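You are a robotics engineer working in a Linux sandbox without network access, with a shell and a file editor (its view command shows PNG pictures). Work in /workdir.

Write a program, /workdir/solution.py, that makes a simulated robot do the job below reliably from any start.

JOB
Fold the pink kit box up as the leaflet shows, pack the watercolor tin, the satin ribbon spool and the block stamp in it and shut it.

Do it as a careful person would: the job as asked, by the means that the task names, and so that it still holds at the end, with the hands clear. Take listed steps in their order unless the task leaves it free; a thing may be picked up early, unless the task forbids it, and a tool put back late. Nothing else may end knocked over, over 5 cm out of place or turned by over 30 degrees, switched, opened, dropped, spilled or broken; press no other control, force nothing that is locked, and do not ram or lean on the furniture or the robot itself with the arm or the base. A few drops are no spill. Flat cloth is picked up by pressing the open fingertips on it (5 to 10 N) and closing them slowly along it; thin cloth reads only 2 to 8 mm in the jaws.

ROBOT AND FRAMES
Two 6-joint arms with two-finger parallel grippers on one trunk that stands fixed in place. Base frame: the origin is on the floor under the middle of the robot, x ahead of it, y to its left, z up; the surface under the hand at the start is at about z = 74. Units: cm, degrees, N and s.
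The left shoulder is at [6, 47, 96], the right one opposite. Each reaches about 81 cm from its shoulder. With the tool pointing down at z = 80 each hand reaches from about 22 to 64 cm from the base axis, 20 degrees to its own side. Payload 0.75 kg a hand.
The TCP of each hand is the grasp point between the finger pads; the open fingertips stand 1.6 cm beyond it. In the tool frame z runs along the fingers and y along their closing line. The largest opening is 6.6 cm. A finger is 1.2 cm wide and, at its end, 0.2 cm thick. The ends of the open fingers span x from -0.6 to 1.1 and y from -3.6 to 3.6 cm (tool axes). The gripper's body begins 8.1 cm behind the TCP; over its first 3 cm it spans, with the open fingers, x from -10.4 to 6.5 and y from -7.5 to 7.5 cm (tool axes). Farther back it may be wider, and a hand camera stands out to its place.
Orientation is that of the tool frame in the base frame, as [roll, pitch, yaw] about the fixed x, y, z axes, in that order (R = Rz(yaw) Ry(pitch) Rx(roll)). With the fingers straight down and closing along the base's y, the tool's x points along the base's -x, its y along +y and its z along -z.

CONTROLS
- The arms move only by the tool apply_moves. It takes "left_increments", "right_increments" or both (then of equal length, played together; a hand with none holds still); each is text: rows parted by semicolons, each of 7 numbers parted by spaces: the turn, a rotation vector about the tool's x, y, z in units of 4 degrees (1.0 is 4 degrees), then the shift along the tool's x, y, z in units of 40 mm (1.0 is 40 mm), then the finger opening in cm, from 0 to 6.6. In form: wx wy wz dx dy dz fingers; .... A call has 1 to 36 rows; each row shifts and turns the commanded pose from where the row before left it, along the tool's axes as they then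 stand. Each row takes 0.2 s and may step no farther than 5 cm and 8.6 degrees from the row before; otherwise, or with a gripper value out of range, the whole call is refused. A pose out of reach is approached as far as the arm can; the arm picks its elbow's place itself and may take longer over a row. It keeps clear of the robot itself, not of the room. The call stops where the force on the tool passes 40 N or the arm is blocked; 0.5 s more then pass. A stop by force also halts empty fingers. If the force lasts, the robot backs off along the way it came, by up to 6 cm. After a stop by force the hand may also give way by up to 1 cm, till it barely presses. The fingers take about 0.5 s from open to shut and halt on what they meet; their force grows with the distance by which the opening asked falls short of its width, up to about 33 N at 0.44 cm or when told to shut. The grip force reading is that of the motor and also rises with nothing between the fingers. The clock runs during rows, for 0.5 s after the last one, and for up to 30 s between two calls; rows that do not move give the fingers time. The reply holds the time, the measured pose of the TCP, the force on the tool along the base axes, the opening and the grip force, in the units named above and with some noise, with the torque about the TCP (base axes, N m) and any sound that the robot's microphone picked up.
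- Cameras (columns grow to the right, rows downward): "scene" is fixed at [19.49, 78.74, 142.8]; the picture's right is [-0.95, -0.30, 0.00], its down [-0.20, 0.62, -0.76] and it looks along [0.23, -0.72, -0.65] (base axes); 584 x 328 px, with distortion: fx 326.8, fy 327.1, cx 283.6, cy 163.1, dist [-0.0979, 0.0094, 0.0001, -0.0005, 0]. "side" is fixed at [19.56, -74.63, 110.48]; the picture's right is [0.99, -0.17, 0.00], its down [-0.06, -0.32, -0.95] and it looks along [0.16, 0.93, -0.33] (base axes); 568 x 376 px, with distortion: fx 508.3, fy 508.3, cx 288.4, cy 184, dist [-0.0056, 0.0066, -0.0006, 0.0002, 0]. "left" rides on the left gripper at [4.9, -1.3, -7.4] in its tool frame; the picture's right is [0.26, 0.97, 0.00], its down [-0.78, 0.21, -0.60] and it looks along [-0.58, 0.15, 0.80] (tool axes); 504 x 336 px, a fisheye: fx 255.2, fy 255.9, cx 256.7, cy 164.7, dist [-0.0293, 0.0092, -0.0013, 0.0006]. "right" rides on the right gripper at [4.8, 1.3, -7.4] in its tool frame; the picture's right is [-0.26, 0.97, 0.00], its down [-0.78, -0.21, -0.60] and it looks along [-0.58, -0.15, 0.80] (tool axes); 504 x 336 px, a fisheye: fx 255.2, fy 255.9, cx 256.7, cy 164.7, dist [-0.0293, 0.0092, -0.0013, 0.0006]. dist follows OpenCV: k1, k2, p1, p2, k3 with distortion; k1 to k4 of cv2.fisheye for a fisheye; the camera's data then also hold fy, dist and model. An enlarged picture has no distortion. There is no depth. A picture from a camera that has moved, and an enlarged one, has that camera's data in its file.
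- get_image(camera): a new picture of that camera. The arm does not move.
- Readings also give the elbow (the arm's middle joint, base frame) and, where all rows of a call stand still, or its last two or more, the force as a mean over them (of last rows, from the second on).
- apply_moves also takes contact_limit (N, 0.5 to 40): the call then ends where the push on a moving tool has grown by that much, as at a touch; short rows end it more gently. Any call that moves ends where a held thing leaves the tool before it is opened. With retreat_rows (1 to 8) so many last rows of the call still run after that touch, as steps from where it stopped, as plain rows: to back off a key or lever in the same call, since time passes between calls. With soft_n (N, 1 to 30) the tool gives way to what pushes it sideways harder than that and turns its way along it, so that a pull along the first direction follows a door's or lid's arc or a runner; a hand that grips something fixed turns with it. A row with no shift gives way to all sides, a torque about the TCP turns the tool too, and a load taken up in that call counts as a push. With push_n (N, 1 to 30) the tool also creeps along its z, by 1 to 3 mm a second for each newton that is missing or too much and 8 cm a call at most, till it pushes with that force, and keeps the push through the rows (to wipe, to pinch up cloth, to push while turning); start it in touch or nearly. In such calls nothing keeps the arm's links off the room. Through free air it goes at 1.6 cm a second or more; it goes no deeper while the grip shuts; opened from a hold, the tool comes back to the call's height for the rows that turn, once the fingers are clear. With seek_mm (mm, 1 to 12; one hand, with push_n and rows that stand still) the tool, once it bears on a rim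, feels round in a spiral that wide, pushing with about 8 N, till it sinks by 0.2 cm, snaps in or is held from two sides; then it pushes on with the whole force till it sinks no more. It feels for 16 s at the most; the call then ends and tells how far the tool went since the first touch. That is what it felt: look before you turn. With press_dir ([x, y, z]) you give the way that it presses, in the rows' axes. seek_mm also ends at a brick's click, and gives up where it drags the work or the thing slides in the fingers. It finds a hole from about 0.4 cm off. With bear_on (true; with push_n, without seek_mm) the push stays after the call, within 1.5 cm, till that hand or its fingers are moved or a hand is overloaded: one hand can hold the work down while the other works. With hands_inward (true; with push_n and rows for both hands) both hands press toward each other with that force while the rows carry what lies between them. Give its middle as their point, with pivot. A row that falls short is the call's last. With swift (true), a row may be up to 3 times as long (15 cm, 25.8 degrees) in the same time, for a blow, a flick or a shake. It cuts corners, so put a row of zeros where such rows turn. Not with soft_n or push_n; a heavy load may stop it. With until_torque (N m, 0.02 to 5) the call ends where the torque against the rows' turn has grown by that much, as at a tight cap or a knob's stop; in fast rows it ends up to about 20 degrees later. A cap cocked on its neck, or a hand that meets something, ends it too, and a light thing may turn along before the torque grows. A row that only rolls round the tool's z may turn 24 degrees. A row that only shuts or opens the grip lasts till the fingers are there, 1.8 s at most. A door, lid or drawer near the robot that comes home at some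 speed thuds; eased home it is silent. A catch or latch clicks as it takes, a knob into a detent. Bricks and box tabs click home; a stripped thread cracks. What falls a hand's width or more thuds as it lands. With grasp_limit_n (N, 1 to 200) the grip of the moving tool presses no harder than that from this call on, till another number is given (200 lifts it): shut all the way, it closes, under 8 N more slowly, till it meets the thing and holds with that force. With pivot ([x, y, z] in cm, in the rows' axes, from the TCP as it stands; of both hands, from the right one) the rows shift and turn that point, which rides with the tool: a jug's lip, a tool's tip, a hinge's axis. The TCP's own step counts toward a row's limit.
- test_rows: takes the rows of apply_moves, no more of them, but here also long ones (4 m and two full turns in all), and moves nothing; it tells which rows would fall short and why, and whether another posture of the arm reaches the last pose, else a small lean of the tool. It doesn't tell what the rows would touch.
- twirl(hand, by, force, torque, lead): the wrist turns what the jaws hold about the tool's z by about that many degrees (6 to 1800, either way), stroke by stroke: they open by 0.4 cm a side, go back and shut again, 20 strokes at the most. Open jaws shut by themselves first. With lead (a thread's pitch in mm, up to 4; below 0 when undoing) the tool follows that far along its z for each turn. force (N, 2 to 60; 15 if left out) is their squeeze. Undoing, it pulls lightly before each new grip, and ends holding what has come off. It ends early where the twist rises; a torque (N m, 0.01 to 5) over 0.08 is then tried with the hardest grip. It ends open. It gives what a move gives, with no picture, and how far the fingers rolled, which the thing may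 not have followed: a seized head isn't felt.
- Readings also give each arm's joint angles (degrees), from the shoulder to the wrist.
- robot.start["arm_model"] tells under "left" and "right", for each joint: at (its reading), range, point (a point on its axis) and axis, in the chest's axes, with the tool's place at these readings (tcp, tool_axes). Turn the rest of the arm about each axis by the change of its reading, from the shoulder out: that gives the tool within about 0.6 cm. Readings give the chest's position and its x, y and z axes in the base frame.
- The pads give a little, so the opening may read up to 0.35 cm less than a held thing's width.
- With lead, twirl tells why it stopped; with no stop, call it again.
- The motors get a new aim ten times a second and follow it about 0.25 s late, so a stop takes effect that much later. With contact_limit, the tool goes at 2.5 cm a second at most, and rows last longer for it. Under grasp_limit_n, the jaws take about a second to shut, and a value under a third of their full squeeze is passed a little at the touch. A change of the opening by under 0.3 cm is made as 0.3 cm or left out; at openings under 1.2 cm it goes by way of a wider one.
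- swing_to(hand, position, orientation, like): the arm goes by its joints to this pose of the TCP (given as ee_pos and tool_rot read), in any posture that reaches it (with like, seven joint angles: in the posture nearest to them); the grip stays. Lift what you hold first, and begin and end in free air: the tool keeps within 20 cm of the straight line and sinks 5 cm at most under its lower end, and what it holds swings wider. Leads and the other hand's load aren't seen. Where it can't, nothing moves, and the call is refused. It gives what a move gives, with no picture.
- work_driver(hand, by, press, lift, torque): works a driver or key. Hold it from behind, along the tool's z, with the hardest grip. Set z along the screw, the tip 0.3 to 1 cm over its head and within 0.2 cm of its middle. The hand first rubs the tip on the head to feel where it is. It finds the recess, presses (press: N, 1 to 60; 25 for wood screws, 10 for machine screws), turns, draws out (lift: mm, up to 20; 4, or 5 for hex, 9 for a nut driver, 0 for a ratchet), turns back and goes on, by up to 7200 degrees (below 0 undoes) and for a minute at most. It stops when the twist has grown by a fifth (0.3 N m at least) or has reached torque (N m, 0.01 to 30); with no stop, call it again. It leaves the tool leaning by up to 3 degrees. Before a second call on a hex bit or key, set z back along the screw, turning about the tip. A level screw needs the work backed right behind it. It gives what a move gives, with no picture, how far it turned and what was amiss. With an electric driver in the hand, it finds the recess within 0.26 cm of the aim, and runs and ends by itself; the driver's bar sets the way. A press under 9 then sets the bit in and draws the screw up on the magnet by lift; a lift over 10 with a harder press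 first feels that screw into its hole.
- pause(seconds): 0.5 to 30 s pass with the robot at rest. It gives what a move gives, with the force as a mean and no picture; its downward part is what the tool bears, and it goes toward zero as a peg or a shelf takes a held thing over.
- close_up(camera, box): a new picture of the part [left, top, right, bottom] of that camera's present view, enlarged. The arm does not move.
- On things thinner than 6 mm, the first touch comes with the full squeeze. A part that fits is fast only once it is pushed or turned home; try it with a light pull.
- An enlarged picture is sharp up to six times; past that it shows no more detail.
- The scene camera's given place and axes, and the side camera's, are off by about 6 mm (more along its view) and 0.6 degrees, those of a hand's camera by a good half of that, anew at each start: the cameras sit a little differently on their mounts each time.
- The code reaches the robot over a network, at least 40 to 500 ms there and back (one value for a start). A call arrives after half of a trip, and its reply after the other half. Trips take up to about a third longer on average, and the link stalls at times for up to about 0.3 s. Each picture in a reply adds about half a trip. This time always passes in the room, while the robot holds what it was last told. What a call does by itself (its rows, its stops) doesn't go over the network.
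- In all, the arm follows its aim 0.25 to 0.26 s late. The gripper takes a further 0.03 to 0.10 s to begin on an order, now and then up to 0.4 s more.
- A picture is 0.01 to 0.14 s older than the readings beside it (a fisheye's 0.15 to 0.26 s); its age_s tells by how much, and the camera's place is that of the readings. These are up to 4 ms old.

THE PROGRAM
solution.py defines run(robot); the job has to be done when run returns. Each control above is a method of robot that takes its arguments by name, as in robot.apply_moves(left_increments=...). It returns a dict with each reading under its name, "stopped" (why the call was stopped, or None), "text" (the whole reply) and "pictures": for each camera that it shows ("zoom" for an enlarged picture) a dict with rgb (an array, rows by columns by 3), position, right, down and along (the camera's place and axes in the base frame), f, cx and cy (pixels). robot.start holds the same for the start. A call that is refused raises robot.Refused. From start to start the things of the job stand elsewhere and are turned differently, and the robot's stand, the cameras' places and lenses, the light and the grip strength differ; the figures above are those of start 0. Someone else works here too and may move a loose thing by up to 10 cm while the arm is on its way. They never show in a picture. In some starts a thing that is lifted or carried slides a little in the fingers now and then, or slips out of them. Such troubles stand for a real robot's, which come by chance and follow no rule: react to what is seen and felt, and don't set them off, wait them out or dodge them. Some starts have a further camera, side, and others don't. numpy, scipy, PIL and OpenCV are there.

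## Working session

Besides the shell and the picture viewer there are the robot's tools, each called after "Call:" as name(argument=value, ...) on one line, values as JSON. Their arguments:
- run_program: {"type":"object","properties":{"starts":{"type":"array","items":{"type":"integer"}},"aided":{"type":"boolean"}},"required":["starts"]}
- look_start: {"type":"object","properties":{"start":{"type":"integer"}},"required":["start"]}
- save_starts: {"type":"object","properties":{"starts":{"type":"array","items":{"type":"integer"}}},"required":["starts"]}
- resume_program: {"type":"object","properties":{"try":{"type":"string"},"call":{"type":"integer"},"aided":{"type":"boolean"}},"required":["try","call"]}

Start 0 reads:
time_s: 0.0
left_ee_pos: [27.58, 8.66, 107.11]
left_tool_rot: [179.2, -0.4, 179.7]
left_force: [-0.1, -0.2, -0.2]
left_wrist_torque: [0.02, 0.0, -0.01]
left_finger_gap: 6.6
left_grip_force: 0.2
left_joint angles: [60.6, 17.2, 0.0, 64.8, 0.0, 98.9, 60.4]
left_elbow: [13.19, 34.29, 122.9]
right_ee_pos: [31.56, -15.77, 102.8]
right_tool_rot: [-179.3, -0.5, -179.8]
right_force: [0.5, 1.3, 0.5]
right_wrist_torque: [0.03, 0.05, 0.03]
right_finger_gap: 6.6
right_grip_force: 0.1
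right_joint angles: [50.7, 9.4, 0.0, 84.2, 0.0, 87.4, 50.4]
right_elbow: [12.81, -38.7, 124.61]
chest position: [0.01, -0.01, 95.99]
chest axes: [[1.0, -0.0004, 0.0], [0.0004, 1.0, 0.0], [0.0, 0.0, 1.0]]
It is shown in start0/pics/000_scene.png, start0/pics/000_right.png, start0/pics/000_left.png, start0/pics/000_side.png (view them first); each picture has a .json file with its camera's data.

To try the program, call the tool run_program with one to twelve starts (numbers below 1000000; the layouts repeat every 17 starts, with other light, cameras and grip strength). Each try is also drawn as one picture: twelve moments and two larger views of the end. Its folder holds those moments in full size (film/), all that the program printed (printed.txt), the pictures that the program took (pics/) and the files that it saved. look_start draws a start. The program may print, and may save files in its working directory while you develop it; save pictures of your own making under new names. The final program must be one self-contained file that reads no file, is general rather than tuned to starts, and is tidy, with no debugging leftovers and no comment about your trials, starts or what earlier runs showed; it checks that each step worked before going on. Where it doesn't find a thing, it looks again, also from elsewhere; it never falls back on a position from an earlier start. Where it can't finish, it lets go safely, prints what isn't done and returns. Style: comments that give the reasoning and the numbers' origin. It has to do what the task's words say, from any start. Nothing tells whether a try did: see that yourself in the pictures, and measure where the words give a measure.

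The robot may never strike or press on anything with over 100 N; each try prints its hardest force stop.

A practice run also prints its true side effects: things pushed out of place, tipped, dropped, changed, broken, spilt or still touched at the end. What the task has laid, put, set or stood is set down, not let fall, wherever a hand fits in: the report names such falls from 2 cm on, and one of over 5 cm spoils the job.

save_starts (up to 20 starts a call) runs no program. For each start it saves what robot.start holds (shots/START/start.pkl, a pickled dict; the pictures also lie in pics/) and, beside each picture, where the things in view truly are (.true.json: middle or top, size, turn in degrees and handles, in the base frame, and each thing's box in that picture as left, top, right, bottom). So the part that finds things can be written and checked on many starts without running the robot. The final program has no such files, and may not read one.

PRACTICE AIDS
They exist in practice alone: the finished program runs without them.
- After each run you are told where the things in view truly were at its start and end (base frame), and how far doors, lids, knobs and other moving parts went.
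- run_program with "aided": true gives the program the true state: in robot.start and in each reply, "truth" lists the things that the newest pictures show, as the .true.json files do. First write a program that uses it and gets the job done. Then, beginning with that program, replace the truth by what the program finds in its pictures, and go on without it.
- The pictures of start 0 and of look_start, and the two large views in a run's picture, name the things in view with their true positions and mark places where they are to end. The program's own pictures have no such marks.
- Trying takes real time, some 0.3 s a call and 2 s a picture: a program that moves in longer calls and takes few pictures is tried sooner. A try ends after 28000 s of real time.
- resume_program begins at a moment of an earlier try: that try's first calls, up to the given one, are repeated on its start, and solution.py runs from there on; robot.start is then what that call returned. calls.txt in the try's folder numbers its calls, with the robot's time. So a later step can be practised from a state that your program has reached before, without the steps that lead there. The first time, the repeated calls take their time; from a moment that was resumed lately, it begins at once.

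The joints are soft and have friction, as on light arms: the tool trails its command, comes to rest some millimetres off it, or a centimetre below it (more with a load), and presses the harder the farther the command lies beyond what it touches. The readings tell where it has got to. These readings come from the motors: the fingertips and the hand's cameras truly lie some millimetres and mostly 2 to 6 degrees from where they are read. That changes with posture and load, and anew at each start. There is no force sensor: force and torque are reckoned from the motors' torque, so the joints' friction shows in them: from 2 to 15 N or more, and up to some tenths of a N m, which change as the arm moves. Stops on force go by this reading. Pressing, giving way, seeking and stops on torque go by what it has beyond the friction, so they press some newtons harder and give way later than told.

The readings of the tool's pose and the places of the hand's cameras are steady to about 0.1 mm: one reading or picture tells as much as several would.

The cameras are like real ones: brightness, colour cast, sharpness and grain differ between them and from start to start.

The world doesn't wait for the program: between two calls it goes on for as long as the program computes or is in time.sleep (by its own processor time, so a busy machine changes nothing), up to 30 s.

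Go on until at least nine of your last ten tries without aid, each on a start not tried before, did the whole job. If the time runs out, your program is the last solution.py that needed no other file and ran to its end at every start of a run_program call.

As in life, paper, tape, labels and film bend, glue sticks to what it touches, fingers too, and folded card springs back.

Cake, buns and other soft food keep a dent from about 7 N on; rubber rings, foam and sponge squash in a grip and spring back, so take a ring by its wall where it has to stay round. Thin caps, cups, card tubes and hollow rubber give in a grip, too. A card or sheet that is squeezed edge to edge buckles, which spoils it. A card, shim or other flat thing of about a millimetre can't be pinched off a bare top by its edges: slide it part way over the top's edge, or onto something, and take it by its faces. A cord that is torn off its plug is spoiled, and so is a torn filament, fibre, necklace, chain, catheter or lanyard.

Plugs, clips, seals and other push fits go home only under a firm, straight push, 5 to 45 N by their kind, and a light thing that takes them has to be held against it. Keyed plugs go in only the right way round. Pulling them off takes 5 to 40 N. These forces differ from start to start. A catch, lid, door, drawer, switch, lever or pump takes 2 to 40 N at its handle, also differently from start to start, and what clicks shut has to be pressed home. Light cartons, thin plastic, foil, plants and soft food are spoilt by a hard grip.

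```bash
cd /workdir; ls -laR . | head -60; nproc; free -g; python3 -c "import cv2, numpy, scipy; print(cv2.__version__, numpy.__version__, scipy.__version__)"; pip list 2>/dev/null
```

```text
.:
total 16
drwxr-xr-x  4 agent agent 4096 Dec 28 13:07 .
drwxr-xr-x 22 root  root  4096 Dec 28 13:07 ..
drwxr-xr-x  2 agent agent 4096 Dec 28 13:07 pics
drwxr-xr-x  3 agent agent 4096 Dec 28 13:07 start0

./pics:
total 8
drwxr-xr-x 2 agent agent 4096 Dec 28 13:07 .
drwxr-xr-x 4 agent agent 4096 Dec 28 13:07 ..

./start0:
total 12
drwxr-xr-x 3 agent agent 4096 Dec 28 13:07 .
drwxr-xr-x 4 agent agent 4096 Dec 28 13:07 ..
drwxr-xr-x 2 agent agent 4096 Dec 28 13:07 pics

./start0/pics:
total 1116
drwxr-xr-x 2 agent agent   4096 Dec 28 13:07 .
drwxr-xr-x 3 agent agent   4096 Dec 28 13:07 ..
-rw-r--r-- 1 agent agent    271 Jan  1  1970 000_left.json
-rw-r--r-- 1 agent agent 249258 Jan  1  1970 000_left.png
-rw-r--r-- 1 agent agent    275 Jan  1  1970 000_right.json
-rw-r--r-- 1 agent agent 241576 Jan  1  1970 000_right.png
-rw-r--r-- 1 agent agent    275 Jan  1  1970 000_scene.json
-rw-r--r-- 1 agent agent 313109 Jan  1  1970 000_scene.png
-rw-r--r-- 1 agent agent    275 Jan  1  1970 000_side.json
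-rw-r--r-- 1 agent agent 307831 Jan  1  1970 000_side.png
2
               total        used        free      shared  buff/cache   available
Mem:               3           0           3           0           0           3
Swap:              0           0           0
4.12.0 2.3.5 1.16.1
```

View /workdir/start0/pics/000_scene.png

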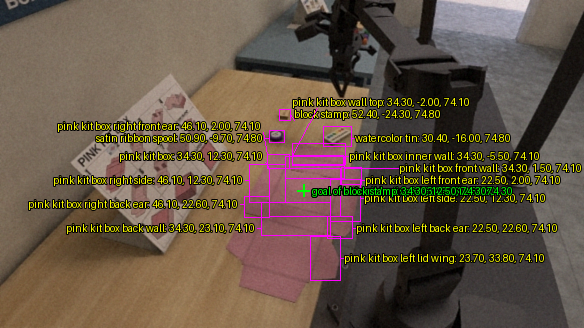

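View /workdir/start0/pics/000_right.png

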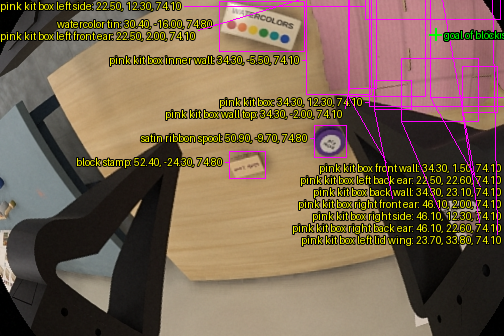

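View /workdir/start0/pics/000_left.png

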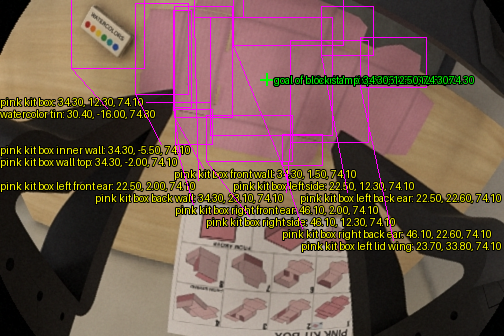

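View /workdir/start0/pics/000_side.png

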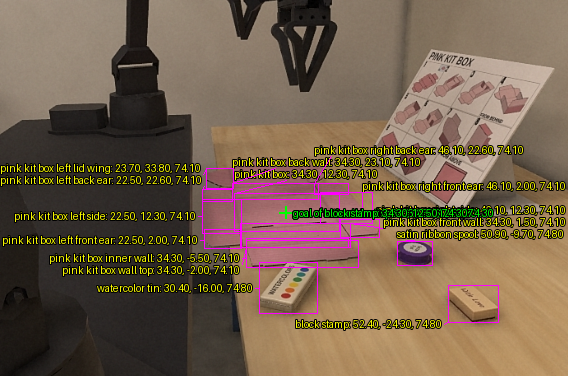

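Call:
save_starts(starts=[0,1,2,3,4,5,6,7,8,9,10,11,12,13,14,15,16])

```text
shots/0: start.pkl, pics/000_scene.true.json, pics/000_right.true.json, pics/000_left.true.json, pics/000_side.true.json
shots/1: start.pkl, pics/000_scene.true.json, pics/000_right.true.json, pics/000_left.true.json, pics/000_side.true.json
shots/2: start.pkl, pics/000_scene.true.json, pics/000_right.true.json, pics/000_left.true.json, pics/000_side.true.json
shots/3: start.pkl, pics/000_scene.true.json, pics/000_right.true.json, pics/000_left.true.json, pics/000_side.true.json
shots/4: start.pkl, pics/000_scene.true.json, pics/000_right.true.json, pics/000_left.true.json, pics/000_side.true.json
shots/5: start.pkl, pics/000_scene.true.json, pics/000_right.true.json, pics/000_left.true.json, pics/000_side.true.json
shots/6: start.pkl, pics/000_scene.true.json, pics/000_right.true.json, pics/000_left.true.json, pics/000_side.true.json
shots/7: start.pkl, pics/000_scene.true.json, pics/000_right.true.json, pics/000_left.true.json, pics/000_side.true.json
shots/8: start.pkl, pics/000_scene.true.json, pics/000_right.true.json, pics/000_left.true.json, pics/000_side.true.json
shots/9: start.pkl, pics/000_scene.true.json, pics/000_right.true.json, pics/000_left.true.json, pics/000_side.true.json
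shots/10: start.pkl, pics/000_scene.true.json, pics/000_right.true.json, pics/000_left.true.json, pics/000_side.true.json
shots/11: start.pkl, pics/000_scene.true.json, pics/000_right.true.json, pics/000_left.true.json, pics/000_side.true.json
shots/12: start.pkl, pics/000_scene.true.json, pics/000_right.true.json, pics/000_left.true.json, pics/000_side.true.json
shots/13: start.pkl, pics/000_scene.true.json, pics/000_right.true.json, pics/000_left.true.json, pics/000_side.true.json
shots/14: start.pkl, pics/000_scene.true.json, pics/000_right.true.json, pics/000_left.true.json, pics/000_side.true.json
shots/15: start.pkl, pics/000_scene.true.json, pics/000_right.true.json, pics/000_left.true.json, pics/000_side.true.json
shots/16: start.pkl, pics/000_scene.true.json, pics/000_right.true.json, pics/000_left.true.json, pics/000_side.true.json
```

```bash
cd /workdir; cat start0/pics/*.json; ls -R shots | head -40; python3 -m pip list 2>/dev/null; python3 -c "import sys; print(sys.version)"; python3 -c "import mujoco" ; python3 -c "import matplotlib"; which gcc g++
```

```text
{"position": [22.79, 7.3, 114.57], "right": [-0.2497, 0.9682, 0.0161], "down": [0.7809, 0.1915, 0.5947], "along": [0.5727, 0.1611, -0.8038], "f": 255.2, "cx": 256.7, "cy": 164.7, "fy": 255.9, "dist": [-0.0293, 0.0092, -0.0013, 0.0006], "model": "fisheye", "age_s": 0.228}{"position": [26.75, -14.34, 110.24], "right": [0.2543, 0.967, -0.0121], "down": [0.7815, -0.1981, 0.5917], "along": [0.5699, -0.1599, -0.8061], "f": 255.2, "cx": 256.7, "cy": 164.7, "fy": 255.9, "dist": [-0.0293, 0.0092, -0.0013, 0.0006], "model": "fisheye", "age_s": 0.241}{"position": [19.49, 78.74, 142.8], "right": [-0.9534, -0.3017, 0.0], "down": [-0.1965, 0.6209, -0.7589], "along": [0.2289, -0.7235, -0.6512], "f": 326.8, "cx":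 283.6, "cy": 163.1, "fy": 327.1, "dist": [-0.0979, 0.0094, 0.0001, -0.0005, 0], "model": "radial", "age_s": 0.099}{"position": [19.56, -74.63, 110.48], "right": [0.9851, -0.1723, 0.0], "down": [-0.0562, -0.3216, -0.9452], "along": [0.1628, 0.9311, -0.3265], "f": 508.3, "cx": 288.4, "cy": 184.0, "fy": 508.3, "dist": [-0.0056, 0.0066, -0.0006, 0.0002, 0], "model": "radial", "age_s": 0.06}shots:
0
1
10
11
12
13
14
15
16
2
3
4
5
6
7
8
9

shots/0:
pics
start.pkl

shots/0/pics:
000_left.json
000_left.png
000_left.true.json
000_right.json
000_right.png
000_right.true.json
000_scene.json
000_scene.png
000_scene.true.json
000_side.json
000_side.png
000_side.true.json

shots/1:
pics
start.pkl
3.13.15 (main, Aug  5 2026, 12:25:43) [GCC 15.3.0]Traceback (most recent call last):
  File "<string>", line 1, in <module>
    import matplotlib
ModuleNotFoundError: No module named 'matplotlib'
which: no gcc in (/usr/local/sbin:/usr/local/bin:/usr/sbin:/usr/bin:/sbin:/bin)
which: no g++ in (/usr/local/sbin:/usr/local/bin:/usr/sbin:/usr/bin:/sbin:/bin)
```

```bash
cd /workdir; cat shots/0/pics/000_scene.true.json; echo; cat shots/0/pics/000_left.true.json; echo; python3 -c "
import pickle
s=pickle.load(open('shots/0/start.pkl','rb'))
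for k,v in s.items():
    if k!='pictures': print(k, repr(v))
print(s['pictures'].keys(), s['pictures']['left'].keys())
"
```

```text
{"time_s": 0.0, "things": [{"name": "pink kit box", "centre": [34.3, 12.3, 74.1], "size": [17.3, 15.3, 0.3], "yaw": 0.0, "tilt": 0, "foot_top_z": [74.0, 74.3], "box": [269, 168, 340, 216]}, {"name": "watercolor tin", "centre": [30.4, -16.0, 74.8], "size": [10.0, 4.5, 1.6], "yaw": 59.0, "tilt": 0, "foot_top_z": [74.0, 75.6], "box": [323, 126, 351, 146]}, {"name": "pink kit box inside", "top": [34.3, 12.5, 74.3], "size": [14.6, 11.6], "yaw": 0.0}, {"name": "satin ribbon spool", "centre": [50.9, -9.7, 74.8], "size": [5.2, 5.2, 1.6], "yaw": -133.0, "tilt": 0, "foot_top_z": [74.0, 75.6], "box": [269, 130, 284, 142]}, {"name": "block stamp", "centre": [52.4, -24.3, 74.8], "size": [5.5, 3.6, 1.7], "yaw": -85.0, "tilt": 0, "foot_top_z": [74.0, 75.7], "box": [279, 109, 290, 120]}, {"name": "pink kit box inner wall", "centre": [34.3, -5.5, 74.1], "handles": [[34.3, -7.8, 74.1]], "moves": "turns", "axis": [-1.0, 0.0, 0.0], "pivot": [34.3, -2.3, 74.1], "now": -0.0, "shut_open": [90.0, 0.0], "box": [292, 143, 345, 164]}, {"name": "pink kit box wall top", "centre": [34.3, -2.0, 74.1], "moves": "turns", "axis": [-1.0, 0.0, 0.0], "pivot": [34.3, -1.7, 74.1], "now": -0.0, "shut_open": [90.0, 0.0], "box": [292, 155, 343, 165]}, {"name": "pink kit box front wall", "centre": [34.3, 1.5, 74.1], "moves": "turns", "axis": [-1.0, 0.0, 0.0], "pivot": [34.3, 4.6, 74.1], "now": -0.0, "shut_open": [90.0, 0.0], "box": [285, 156, 344, 178]}, {"name": "pink kit box left side", "centre": [22.5, 12.3, 74.1], "moves": "turns", "axis": [0.0, 1.0, 0.0], "pivot": [25.6, 12.3, 74.1], "now": -0.0, "shut_open": [90.0, 0.0], "box": [330, 179, 360, 221]}, {"name": "pink kit box left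 front ear", "centre": [22.5, 2.0, 74.1], "handles": [[23.7, -0.2, 74.1]], "moves": "turns", "axis": [-1.0, 0.0, 0.0], "pivot": [22.4, 5.0, 74.1], "now": -0.0, "shut_open": [90.0, 0.0], "box": [341, 167, 361, 184]}, {"name": "pink kit box left back ear", "centre": [22.5, 22.6, 74.1], "handles": [[23.7, 24.8, 74.1]], "moves": "turns", "axis": [1.0, 0.0, 0.0], "pivot": [22.4, 19.6, 74.1], "now": 0.0, "shut_open": [90.0, 0.0], "box": [327, 216, 352, 238]}, {"name": "pink kit box back wall", "centre": [34.3, 23.1, 74.1], "moves": "turns", "axis": [1.0, 0.0, 0.0], "pivot": [34.3, 20.0, 74.1], "now": -0.0, "shut_open": [90.0, 0.0], "box": [261, 202, 330, 235]}, {"name": "pink kit box right front ear", "centre": [46.1, 2.0, 74.1], "handles": [[45.7, -0.2, 74.1]], "moves": "turns", "axis": [-1.0, 0.0, 0.0], "pivot": [46.2, 5.0, 74.1], "now": -0.0, "shut_open": [90.0, 0.0], "box": [267, 154, 289, 168]}, {"name": "pink kit box right side", "centre": [46.1, 12.3, 74.1], "moves": "turns", "axis": [0.0, -1.0, 0.0], "pivot": [42.9, 12.3, 74.1], "now": -0.0, "shut_open": [90.0, 0.0], "box": [249, 164, 285, 202]}, {"name": "pink kit box right back ear", "centre": [46.1, 22.6, 74.1], "handles": [[45.7, 24.8, 74.1]], "moves": "turns", "axis": [1.0, 0.0, 0.0], "pivot": [46.2, 19.6, 74.1], "now": 0.0, "shut_open": [90.0, 0.0], "box": [244, 196, 269, 217]}, {"name": "pink kit box left lid wing", "centre": [23.7, 33.8, 74.1], "handles": [[21.4, 35.4, 74.1]], "moves": "turns", "axis": [0.0, 1.0, 0.0], "pivot": [26.1, 33.4, 74.1], "now": 0.0, "shut_open": [90.0, 0.0], "box": [310, 236, 340, 280]}]}
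{"time_s": 0.0, "things": [{"name": "pink kit box", "centre": [34.3, 12.3, 74.1], "size": [17.3, 15.3, 0.3], "yaw": 0.0, "tilt": 0, "foot_top_z": [74.0, 74.3], "box": [210, 17, 332, 135]}, {"name": "watercolor tin", "centre": [30.4, -16.0, 74.8], "size": [10.0, 4.5, 1.6], "yaw": 59.0, "tilt": 0, "foot_top_z": [74.0, 75.6], "box": [71, -9, 144, 68]}, {"name": "pink kit box inside", "top": [34.3, 12.5, 74.3], "size": [14.6, 11.6], "yaw": 0.0}, {"name": "satin ribbon spool", "centre": [50.9, -9.7, 74.8], "size": [5.2, 5.2, 1.6], "yaw": -133.0, "tilt": 0, "foot_top_z": [74.0, 75.6]}, {"name": "block stamp", "centre": [52.4, -24.3, 74.8], "size": [5.5, 3.6, 1.7], "yaw": -85.0, "tilt": 0, "foot_top_z": [74.0, 75.7]}, {"name": "pink kit box inner wall", "centre": [34.3, -5.5, 74.1], "handles": [[34.3, -7.8, 74.1]], "moves": "turns", "axis": [-1.0, 0.0, 0.0], "pivot": [34.3, -2.3, 74.1], "now": -0.0, "shut_open": [90.0, 0.0], "box": [135, 3, 188, 94]}, {"name": "pink kit box wall top", "centre": [34.3, -2.0, 74.1], "moves": "turns", "axis": [-1.0, 0.0, 0.0], "pivot": [34.3, -1.7, 74.1], "now": -0.0, "shut_open": [90.0, 0.0], "box": [173, 10, 191, 107]}, {"name": "pink kit box front wall", "centre": [34.3, 1.5, 74.1], "moves": "turns", "axis": [-1.0, 0.0, 0.0], "pivot": [34.3, 4.6, 74.1], "now": -0.0, "shut_open": [90.0, 0.0], "box": [174, 6, 232, 117]}, {"name": "pink kit box left side", "centre": [22.5, 12.3, 74.1], "moves": "turns", "axis": [0.0, 1.0, 0.0], "pivot": [25.6, 12.3, 74.1], "now": -0.0, "shut_open": [90.0, 0.0], "box": [233, -21, 343, 45]}, {"name": "pink kit box left front ear", "centre": [22.5, 2.0, 74.1], "handles": [[23.7, -0.2, 74.1]], "moves": "turns", "axis": [-1.0, 0.0, 0.0], "pivot": [22.4, 5.0, 74.1], "now": -0.0, "shut_open": [90.0, 0.0], "box": [194, -26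, 243, 17]}, {"name": "pink kit box left back ear", "centre": [22.5, 22.6, 74.1], "handles": [[23.7, 24.8, 74.1]], "moves": "turns", "axis": [1.0, 0.0, 0.0], "pivot": [22.4, 19.6, 74.1], "now": 0.0, "shut_open": [90.0, 0.0], "box": [321, 6, 373, 55]}, {"name": "pink kit box back wall", "centre": [34.3, 23.1, 74.1], "moves": "turns", "axis": [1.0, 0.0, 0.0], "pivot": [34.3, 20.0, 74.1], "now": -0.0, "shut_open": [90.0, 0.0], "box": [290, 40, 368, 142]}, {"name": "pink kit box right front ear", "centre": [46.1, 2.0, 74.1], "handles": [[45.7, -0.2, 74.1]], "moves": "turns", "axis": [-1.0, 0.0, 0.0], "pivot": [46.2, 5.0, 74.1], "now": -0.0, "shut_open": [90.0, 0.0], "box": [175, 109, 212, 144]}, {"name": "pink kit box right side", "centre": [46.1, 12.3, 74.1], "moves": "turns", "axis": [0.0, -1.0, 0.0], "pivot": [42.9, 12.3, 74.1], "now": -0.0, "shut_open": [90.0, 0.0], "box": [206, 115, 292, 161]}, {"name": "pink kit box right back ear", "centre": [46.1, 22.6, 74.1], "handles": [[45.7, 24.8, 74.1]], "moves": "turns", "axis": [1.0, 0.0, 0.0], "pivot": [46.2, 19.6, 74.1], "now": 0.0, "shut_open": [90.0, 0.0], "box": [282, 134, 322, 165]}, {"name": "pink kit box left lid wing", "centre": [23.7, 33.8, 74.1], "handles": [[21.4, 35.4, 74.1]], "moves": "turns", "axis": [0.0, 1.0, 0.0], "pivot": [26.1, 33.4, 74.1], "now": 0.0, "shut_open": [90.0, 0.0], "box": [360, 37, 426, 87]}]}
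stopped None
text 'time_s: 0.0\nleft_ee_pos: [27.58, 8.66, 107.11]\nleft_tool_rot: [179.2, -0.4, 179.7]\nleft_force: [-0.1, -0.2, -0.2]\nleft_wrist_torque: [0.02, 0.0, -0.01]\nleft_finger_gap: 6.6\nleft_grip_force: 0.2\nleft_joint angles: [60.6, 17.2, 0.0, 64.8, 0.0, 98.9, 60.4]\nleft_elbow: [13.19, 34.29, 122.9]\nright_ee_pos: [31.56, -15.77, 102.8]\nright_tool_rot: [-179.3, -0.5, -179.8]\nright_force: [0.5, 1.3, 0.5]\nright_wrist_torque: [0.03, 0.05, 0.03]\nright_finger_gap: 6.6\nright_grip_force: 0.1\nright_joint angles: [50.7, 9.4, 0.0, 84.2, 0.0, 87.4, 50.4]\nright_elbow: [12.81, -38.7, 124.61]\nchest position: [0.01, -0.01, 95.99]\nchest axes: [[1.0, -0.0004, 0.0], [0.0004, 1.0, 0.0], [0.0, 0.0, 1.0]]'
time_s 0.0
left_ee_pos [27.58, 8.66, 107.11]
left_tool_rot [179.2, -0.4, 179.7]
left_force [-0.1, -0.2, -0.2]
left_wrist_torque [0.02, 0.0, -0.01]
left_finger_gap 6.6
left_grip_force 0.2
left_joint angles [60.6, 17.2, 0.0, 64.8, 0.0, 98.9, 60.4]
left_elbow [13.19, 34.29, 122.9]
right_ee_pos [31.56, -15.77, 102.8]
right_tool_rot [-179.3, -0.5, -179.8]
right_force [0.5, 1.3, 0.5]
right_wrist_torque [0.03, 0.05, 0.03]
right_finger_gap 6.6
right_grip_force 0.1
right_joint angles [50.7, 9.4, 0.0, 84.2, 0.0, 87.4, 50.4]
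right_elbow [12.81, -38.7, 124.61]
chest position [0.01, -0.01, 95.99]
chest axes [[1.0, -0.0004, 0.0], [0.0004, 1.0, 0.0], [0.0, 0.0, 1.0]]
arm_model {'left': {'at': [60.65, 17.23, 0.0, 64.76, -0.02, 98.88, 60.37], 'range': [[-175.0, 175.0], [-104.0, 70.0], [0.0, 0.0], [2.0, 178.0], [-175.0, 175.0], [-105.0, 126.0], [-175.0, 175.0]], 'point': [[6.0, 47.0, -4.8], [6.0, 47.0, 0.0], [6.0, 47.0, 0.0], [13.14, 34.3, 26.89], [22.85, 17.04, 29.68], [27.71, 8.41, 31.07], [27.63, 8.55, 20.6]], 'axis': [[0.0, 0.0, -1.0], [0.8716, 0.4902, 0.0], [0.0, 0.0, 0.0], [0.8716, 0.4902, 0.0], [-0.4854, 0.8631, -0.1395], [0.8716, 0.4903, 0.0004], [0.0071, -0.0133, 0.9999]], 'slides': [False, False, False, False, False, False, False], 'tcp': [27.57, 8.67, 11.1], 'tool_axes': [[-1.0, 0.004, 0.0063], [0.0041, 0.9999, 0.0133], [-0.0063, 0.0133, -0.9999]]}, 'right': {'at': [50.69, 9.36, 0.0, 84.17, 0.0, 87.37, 50.41], 'range': [[-175.0, 175.0], [-104.0, 70.0], [0.0, 0.0], [2.0, 178.0], [-175.0, 175.0], [-105.0, 126.0], [-175.0, 175.0]], 'point': [[6.0, -47.0, -4.81], [6.0, -47.0, 0.0], [6.0, -47.0, 0.0], [12.81, -38.68, 28.63], [25.46, -23.24, 27.4], [31.78, -15.51, 26.79], [31.68, -15.64, 16.31]], 'axis': [[0.0, 0.0, 1.0], [-0.7737, 0.6335, 0.0], [0.0, 0.0, 0.0], [-0.7737, 0.6335, 0.0], [0.6323, 0.7722, -0.0616], [-0.7737, 0.6335, 0.0001], [-0.01, -0.0121, -0.9999]], 'slides': [False, False, False, False, False, False, False], 'tcp': [31.59, -15.76, 6.81], 'tool_axes': [[-0.9999, -0.004, 0.0093], [-0.0041, 0.9999, -0.0121], [-0.0092, -0.0121, -0.9999]]}}
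dict_keys(['scene', 'right', 'left', 'side']) dict_keys(['position', 'right', 'down', 'along', 'f', 'cx', 'cy', 'fy', 'dist', 'model', 'age_s', 'rgb'])
```

```bash
cd /workdir; python3 -c "
import cv2, numpy as np, os
rows=[]
for s in range(17):
    im=cv2.imread(f'shots/{s}/pics/000_scene.png'); print(s, im.shape, os.path.exists(f'shots/{s}/pics/000_side.png'), cv2.imread(f'shots/{s}/pics/000_left.png').shape)
    im=cv2.resize(im,(500,281)); cv2.putText(im,str(s),(5,20),0,0.7,(0,255,255),2); rows.append(im)
rows.append(rows[0]*0)
g=np.vstack([np.hstack(rows[i*3:i*3+3]) for i in range(6)])
cv2.imwrite('pics/all_scene.png',g)
"
```

```text
0 (328, 584, 3) True (336, 504, 3)
1 (328, 584, 3) True (336, 504, 3)
2 (328, 584, 3) True (336, 504, 3)
3 (328, 584, 3) True (336, 504, 3)
4 (328, 584, 3) True (336, 504, 3)
5 (328, 584, 3) True (336, 504, 3)
6 (328, 584, 3) True (336, 504, 3)
7 (328, 584, 3) True (336, 504, 3)
8 (328, 584, 3) True (336, 504, 3)
9 (328, 584, 3) True (336, 504, 3)
10 (328, 584, 3) True (336, 504, 3)
11 (328, 584, 3) True (336, 504, 3)
12 (328, 584, 3) True (336, 504, 3)
13 (328, 584, 3) True (336, 504, 3)
14 (328, 584, 3) True (336, 504, 3)
15 (328, 584, 3) True (336, 504, 3)
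16 (328, 584, 3) True (336, 504, 3)
```

View /workdir/pics/all_scene.png

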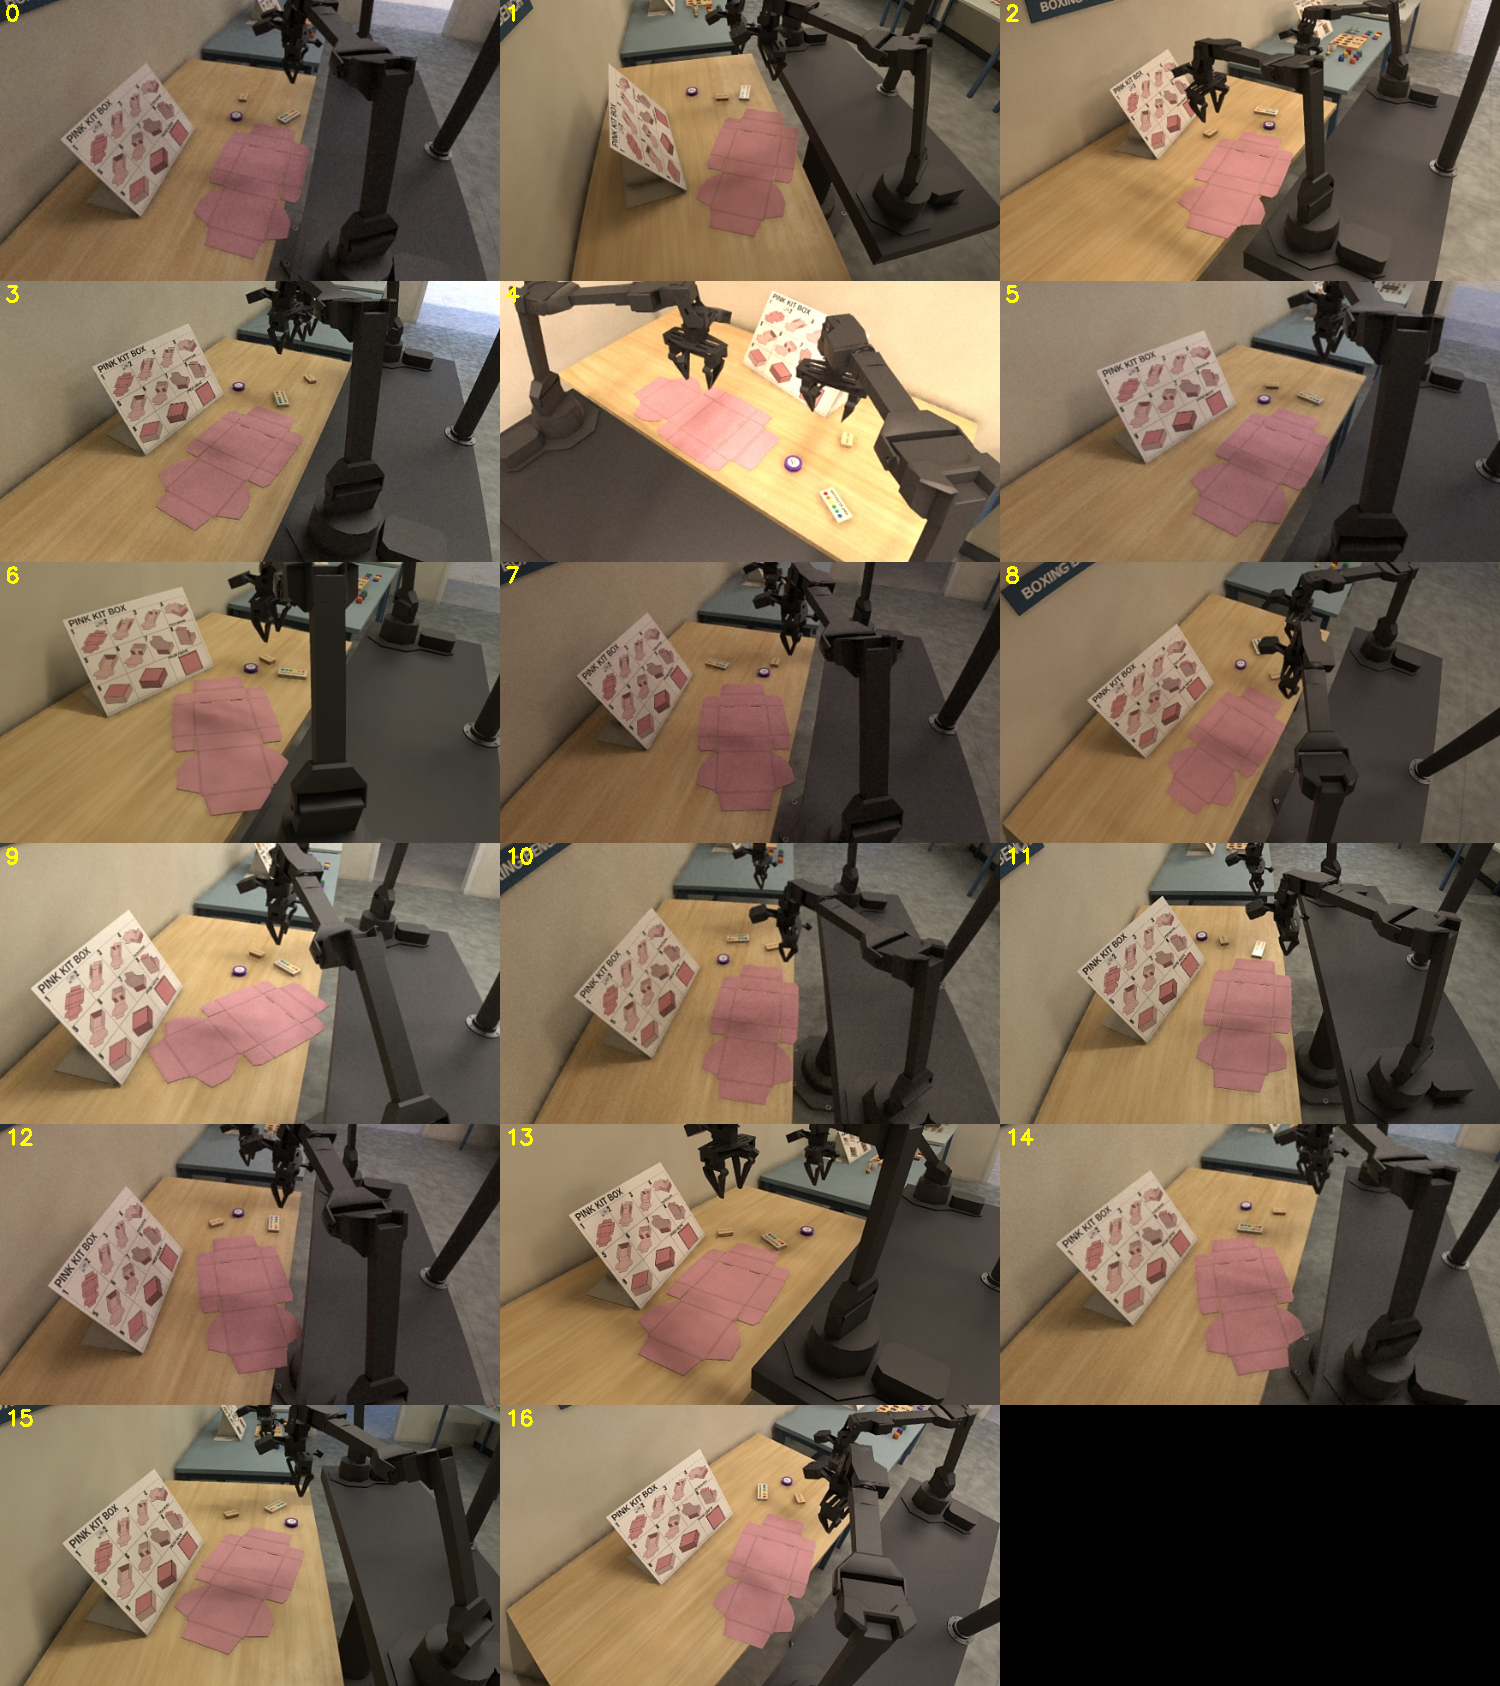

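```bash
cd /workdir; python3 -c "
import json,pickle
for s in range(17):
    T={}
    for c in ['scene','left','right','side']:
        for t in json.load(open(f'shots/{s}/pics/000_{c}.true.json'))['things']: T[t['name']]=t
    st=pickle.load(open(f'shots/{s}/start.pkl','rb'))
    print('---',s, st['left_ee_pos'], st['right_ee_pos'], st['chest position'], st['pictures']['scene']['position'],st['pictures']['side']['position'])
    for n,t in T.items():
        if 'pivot' not in t: print('  ',n,t.get('centre',t.get('top')),t['size'],t['yaw'])
    print('   parts',[n[13:] for n,t in T.items() if 'pivot' in t])
"
```

```text
--- 0 [27.58, 8.66, 107.11] [31.56, -15.77, 102.8] [0.01, -0.01, 95.99] [ 19.49  78.74 142.8 ] [ 19.56 -74.63 110.48]
   pink kit box [34.3, 12.3, 74.1] [17.3, 15.3, 0.3] 0.0
   watercolor tin [30.4, -16.0, 74.8] [10.0, 4.5, 1.6] 59.0
   pink kit box inside [34.3, 12.5, 74.3] [14.6, 11.6] 0.0
   satin ribbon spool [50.9, -9.7, 74.8] [5.2, 5.2, 1.6] -133.0
   block stamp [52.4, -24.3, 74.8] [5.5, 3.6, 1.7] -85.0
   parts ['inner wall', 'wall top', 'front wall', 'left side', 'left front ear', 'left back ear', 'back wall', 'right front ear', 'right side', 'right back ear', 'left lid wing']
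--- 1 [33.76, 10.35, 104.91] [37.65, -17.84, 98.98] [-0.01, -0.01, 95.99] [ 54.91  76.83 147.35] [  8.67 -75.67 104.5 ]
   pink kit box [37.3, 11.4, 74.1] [17.3, 15.3, 0.3] -25.0
   watercolor tin [34.4, -20.7, 74.8] [10.0, 4.5, 1.6] 73.0
   pink kit box inside [37.4, 11.6, 74.3] [14.6, 11.6] -25.0
   satin ribbon spool [57.6, -26.6, 74.8] [5.2, 5.2, 1.6] 1.0
   block stamp [44.9, -19.6, 74.8] [5.5, 3.6, 1.7] 173.0
   parts ['inner wall', 'right front ear', 'wall top', 'front wall', 'left side', 'left front ear', 'back wall', 'right side', 'left back ear', 'right back ear', 'lid']
--- 2 [44.75, 35.04, 101.51] [33.71, -10.31, 101.64] [-0.02, -0.01, 96.0] [-10.51 106.53 152.72] [ 48.28 -64.25 126.88]
   pink kit box [40.9, 20.8, 74.1] [17.3, 15.3, 0.3] 12.0
   watercolor tin [52.5, -16.2, 74.8] [10.0, 4.5, 1.6] -168.0
   pink kit box inside [40.9, 21.0, 74.3] [14.6, 11.6] 12.0
   satin ribbon spool [45.8, -6.5, 74.8] [5.2, 5.2, 1.6] 116.0
   block stamp [63.5, 11.0, 74.8] [5.5, 3.6, 1.7] -95.0
   parts ['right back ear', 'back wall', 'right lid wing', 'lid', 'right side', 'inner wall', 'left back ear', 'lid flap', 'left lid wing', 'left front ear', 'wall top']
--- 3 [32.78, 13.13, 105.89] [33.16, -11.96, 100.87] [-0.02, -0.0, 96.01] [  8.15  88.26 137.82] [  7.06 -69.65 129.14]
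   pink kit box [39.8, 20.7, 74.1] [17.3, 15.3, 0.3] -6.0
   watercolor tin [38.8, -8.5, 74.8] [10.0, 4.5, 1.6] 122.0
   pink kit box inside [39.8, 20.9, 74.3] [14.6, 11.6] -6.0
   satin ribbon spool [57.6, -9.4, 74.8] [5.2, 5.2, 1.6] -13.0
   block stamp [33.0, -29.0, 74.8] [5.5, 3.6, 1.7] 132.0
   parts ['inner wall', 'left front ear', 'front wall', 'wall top', 'left side', 'right front ear', 'left back ear', 'right side', 'back wall', 'right back ear', 'lid']
--- 4 [27.36, 9.31, 105.84] [36.95, -19.26, 103.34] [0.0, 0.01, 96.01] [-13.59 -33.98 150.17] [  1.65  88.44 109.84]
   pink kit box [40.0, 17.1, 74.1] [17.3, 15.3, 0.3] -1.0
   watercolor tin [35.5, -28.4, 74.8] [10.0, 4.5, 1.6] -122.0
   pink kit box inside [40.0, 17.3, 74.3] [14.6, 11.6] -1.0
   satin ribbon spool [40.8, -12.3, 74.8] [5.2, 5.2, 1.6] 35.0
   block stamp [59.0, -21.4, 74.8] [5.5, 3.6, 1.7] 18.0
   parts ['left front ear', 'left side', 'front wall', 'inner wall', 'wall top', 'left back ear', 'back wall', 'right front ear', 'right side', 'left lid wing', 'right back ear']
--- 5 [27.79, 7.94, 107.22] [34.73, -23.16, 100.9] [0.0, -0.0, 96.01] [  9.26  76.66 135.27] [  14.27 -103.57  124.34]
   pink kit box [38.0, 11.0, 74.1] [17.3, 15.3, 0.3] 1.0
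   watercolor tin [38.4, -21.9, 74.8] [10.0, 4.5, 1.6] 172.0
   pink kit box inside [38.0, 11.2, 74.3] [14.6, 11.6] 1.0
   satin ribbon spool [53.6, -11.0, 74.8] [5.2, 5.2, 1.6] -19.0
   block stamp [56.0, -22.8, 74.8] [5.5, 3.6, 1.7] -151.0
   parts ['inner wall', 'left side', 'wall top', 'left front ear', 'front wall', 'left back ear', 'back wall', 'right front ear', 'right side', 'left lid wing', 'right back ear']
--- 6 [34.57, 6.86, 100.27] [37.11, -19.09, 101.13] [0.01, 0.0, 96.0] [  2.69  76.93 133.04] [  67.68 -108.81  113.95]
   pink kit box [44.5, 13.3, 74.1] [17.3, 15.3, 0.3] 38.0
   watercolor tin [35.5, -18.0, 74.8] [10.0, 4.5, 1.6] 17.0
   pink kit box inside [44.4, 13.4, 74.3] [14.6, 11.6] 38.0
   satin ribbon spool [49.9, -14.1, 74.8] [5.2, 5.2, 1.6] -163.0
   block stamp [47.7, -23.1, 74.8] [5.5, 3.6, 1.7] 162.0
   parts ['left side', 'left back ear', 'left front ear', 'back wall', 'front wall', 'wall top', 'left lid wing', 'inner wall', 'lid', 'right side', 'right back ear']
--- 7 [28.64, 2.95, 103.78] [41.01, -33.26, 102.43] [-0.0, -0.01, 95.99] [ 20.94  75.11 143.6 ] [  -2.63 -106.08  139.09]
   pink kit box [41.5, 5.9, 74.1] [17.3, 15.3, 0.3] 18.0
   watercolor tin [62.1, -23.8, 74.8] [10.0, 4.5, 1.6] 171.0
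   pink kit box inside [41.4, 6.0, 74.3] [14.6, 11.6] 18.0
   satin ribbon spool [41.2, -23.2, 74.8] [5.2, 5.2, 1.6] 93.0
   block stamp [38.3, -32.3, 74.8] [5.5, 3.6, 1.7] -90.0
   parts ['left side', 'left back ear', 'left front ear', 'back wall', 'front wall', 'wall top', 'left lid wing', 'inner wall', 'lid', 'right side', 'right back ear']
--- 8 [28.46, 4.75, 106.44] [36.49, -20.3, 103.29] [0.0, 0.01, 96.0] [ 20.37  51.11 166.96] [ 59.59 -82.25 121.64]
   pink kit box [44.2, 10.5, 74.1] [17.3, 15.3, 0.3] -7.0
   watercolor tin [56.1, -33.9, 74.8] [10.0, 4.5, 1.6] -48.0
   pink kit box inside [44.2, 10.7, 74.3] [14.6, 11.6] -7.0
   satin ribbon spool [58.5, -19.9, 74.8] [5.2, 5.2, 1.6] -115.0
   block stamp [41.5, -21.3, 74.8] [5.5, 3.6, 1.7] 42.0
   parts ['left front ear', 'inner wall', 'left side', 'wall top', 'front wall', 'left back ear', 'right front ear', 'back wall', 'right side', 'left lid wing', 'right back ear']
--- 9 [35.23, 1.19, 101.95] [34.72, -33.23, 102.59] [0.0, 0.0, 96.0] [ 23.4   75.59 138.61] [ 17.17 -88.93 106.07]
   pink kit box [38.5, 2.1, 74.1] [17.3, 15.3, 0.3] -38.0
   watercolor tin [35.9, -26.5, 74.8] [10.0, 4.5, 1.6] -33.0
   pink kit box inside [38.6, 2.2, 74.3] [14.6, 11.6] -38.0
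   satin ribbon spool [51.9, -19.0, 74.8] [5.2, 5.2, 1.6] -34.0
   block stamp [49.0, -33.3, 74.8] [5.5, 3.6, 1.7] 159.0
   parts ['front wall', 'left side', 'wall top', 'left front ear', 'back wall', 'right side', 'inner wall', 'right front ear', 'left back ear', 'right back ear', 'lid']
--- 10 [34.07, 9.15, 99.01] [44.67, -33.3, 98.56] [-0.02, 0.01, 96.0] [ 37.56  71.04 151.42] [ 57.3  -79.01 108.6 ]
   pink kit box [41.7, 11.7, 74.1] [17.3, 15.3, 0.3] -2.0
   watercolor tin [53.8, -24.9, 74.8] [10.0, 4.5, 1.6] -170.0
   pink kit box inside [41.7, 11.9, 74.3] [14.6, 11.6] -2.0
   satin ribbon spool [57.9, -10.7, 74.8] [5.2, 5.2, 1.6] 66.0
   block stamp [38.1, -21.1, 74.8] [5.5, 3.6, 1.7] -156.0
   parts ['left side', 'left front ear', 'front wall', 'wall top', 'left back ear', 'back wall', 'inner wall', 'right side', 'right front ear', 'right back ear', 'left lid wing']
--- 11 [33.09, 12.23, 99.9] [40.32, -23.26, 98.56] [0.0, -0.02, 95.99] [ 44.17  75.08 149.37] [-57.58 -42.27 139.23]
   pink kit box [42.3, 11.1, 74.1] [17.3, 15.3, 0.3] -6.0
   watercolor tin [38.5, -15.5, 74.8] [10.0, 4.5, 1.6] 76.0
   pink kit box inside [42.3, 11.3, 74.3] [14.6, 11.6] -6.0
   satin ribbon spool [64.0, -24.2, 74.8] [5.2, 5.2, 1.6] -63.0
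   block stamp [53.9, -21.3, 74.8] [5.5, 3.6, 1.7] 105.0
   parts ['left side', 'left front ear', 'left back ear', 'front wall', 'back wall', 'inner wall', 'wall top', 'right side', 'left lid wing', 'lid', 'right front ear']
--- 12 [28.56, 3.92, 106.78] [45.63, -37.29, 96.94] [-0.01, -0.01, 96.0] [ 25.11  66.93 145.43] [ 12.3  -78.07 119.39]
   pink kit box [39.3, 3.6, 74.1] [17.3, 15.3, 0.3] 22.0
   watercolor tin [32.8, -27.0, 74.8] [10.0, 4.5, 1.6] -84.0
   pink kit box inside [39.2, 3.8, 74.3] [14.6, 11.6] 22.0
   satin ribbon spool [48.8, -31.2, 74.8] [5.2, 5.2, 1.6] -88.0
   block stamp [56.1, -22.3, 74.8] [5.5, 3.6, 1.7] -140.0
   parts ['left side', 'left back ear', 'inner wall', 'back wall', 'left front ear', 'wall top', 'left lid wing', 'front wall', 'lid', 'right side', 'right back ear']
--- 13 [40.04, 38.36, 106.79] [35.27, 0.67, 98.83] [0.01, 0.02, 96.0] [ -2.81  89.32 133.45] [ 25.26 -51.97 117.33]
   pink kit box [44.8, 33.3, 74.1] [17.3, 15.3, 0.3] 11.0
   watercolor tin [46.3, 6.8, 74.8] [10.0, 4.5, 1.6] -20.0
   pink kit box inside [44.8, 33.5, 74.3] [14.6, 11.6] 11.0
   satin ribbon spool [40.3, -7.1, 74.8] [5.2, 5.2, 1.6] 91.0
   block stamp [64.2, 12.4, 74.8] [5.5, 3.6, 1.7] -129.0
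   parts ['inner wall', 'left front ear', 'back wall', 'wall top', 'left back ear', 'left side', 'front wall', 'lid', 'right back ear', 'right side', 'left lid wing']
--- 14 [26.96, 10.42, 107.15] [32.93, -12.52, 98.37] [0.0, -0.01, 95.99] [ 23.93  84.2  143.38] [ 73.98 -67.89 106.73]
   pink kit box [45.7, 19.5, 74.1] [17.3, 15.3, 0.3] 28.0
   watercolor tin [50.4, -6.1, 74.8] [10.0, 4.5, 1.6] 8.0
   pink kit box inside [45.6, 19.7, 74.3] [14.6, 11.6] 28.0
   satin ribbon spool [57.2, -21.7, 74.8] [5.2, 5.2, 1.6] 5.0
   block stamp [42.4, -22.1, 74.8] [5.5, 3.6, 1.7] -166.0
   parts ['left front ear', 'left side', 'left back ear', 'inner wall', 'wall top', 'front wall', 'left lid wing', 'back wall', 'lid']
--- 15 [34.84, 5.2, 102.3] [43.98, -31.84, 102.03] [-0.01, 0.0, 96.0] [ 40.99  81.01 136.82] [  2.58 -80.48 105.49]
   pink kit box [46.7, 5.1, 74.1] [17.3, 15.3, 0.3] -16.0
   watercolor tin [39.5, -32.2, 74.8] [10.0, 4.5, 1.6] -132.0
   pink kit box inside [46.7, 5.3, 74.3] [14.6, 11.6] -16.0
   satin ribbon spool [33.2, -20.2, 74.8] [5.2, 5.2, 1.6] 98.0
   block stamp [57.4, -24.3, 74.8] [5.5, 3.6, 1.7] 31.0
   parts ['left side', 'left front ear', 'left back ear', 'front wall', 'wall top', 'back wall', 'inner wall', 'right side', 'right front ear', 'left lid wing', 'lid']
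--- 16 [26.82, 10.79, 107.27] [38.08, -16.91, 98.76] [0.0, 0.01, 96.0] [ 16.9   59.05 157.57] [ 88.91  76.51 124.79]
   pink kit box [42.6, 11.2, 74.1] [17.3, 15.3, 0.3] 21.0
   watercolor tin [67.1, -13.6, 74.8] [10.0, 4.5, 1.6] -52.0
   pink kit box inside [42.5, 11.4, 74.3] [14.6, 11.6] 21.0
   satin ribbon spool [62.8, -27.3, 74.8] [5.2, 5.2, 1.6] -5.0
   block stamp [51.7, -21.3, 74.8] [5.5, 3.6, 1.7] 140.0
   parts ['left front ear', 'inner wall', 'wall top', 'front wall', 'left back ear', 'left side', 'back wall', 'left lid wing', 'right front ear', 'lid', 'right back ear']
```

```bash
cd /workdir; cat > solution.py <<'EOF'
import numpy as np, json
def run(robot):
    print([a for a in dir(robot) if not a.startswith('_')])
    print(json.dumps(robot.start.get('truth')))
    r=robot.close_up(camera='side', box=[370,40,565,215])
    print(r['text'])
    print({k:v for k,v in r['pictures']['zoom'].items() if k!='rgb'}, r['pictures']['zoom']['rgb'].shape)
    robot.close_up(camera='left', box=[160,205,360,336])
    robot.close_up(camera='left', box=[160,250,270,336])
    robot.close_up(camera='left', box=[250,250,360,336])
    robot.close_up(camera='left', box=[160,205,270,290])
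    robot.close_up(camera='left', box=[250,205,360,290])
    robot.close_up(camera='left', box=[130,0,440,180])
    robot.close_up(camera='left', box=[130,0,260,140])
    robot.close_up(camera='scene', box=[220,140,370,300])
    robot.close_up(camera='side', box=[190,160,390,280])
    r=robot.apply_moves(left_increments='0 0 0 0 0 0 6.6')
    print(r['text']); print(r.keys()); print(r['pictures'].keys()); print(json.dumps(r.get('truth')))
EOF
```

```text
(no output)
```

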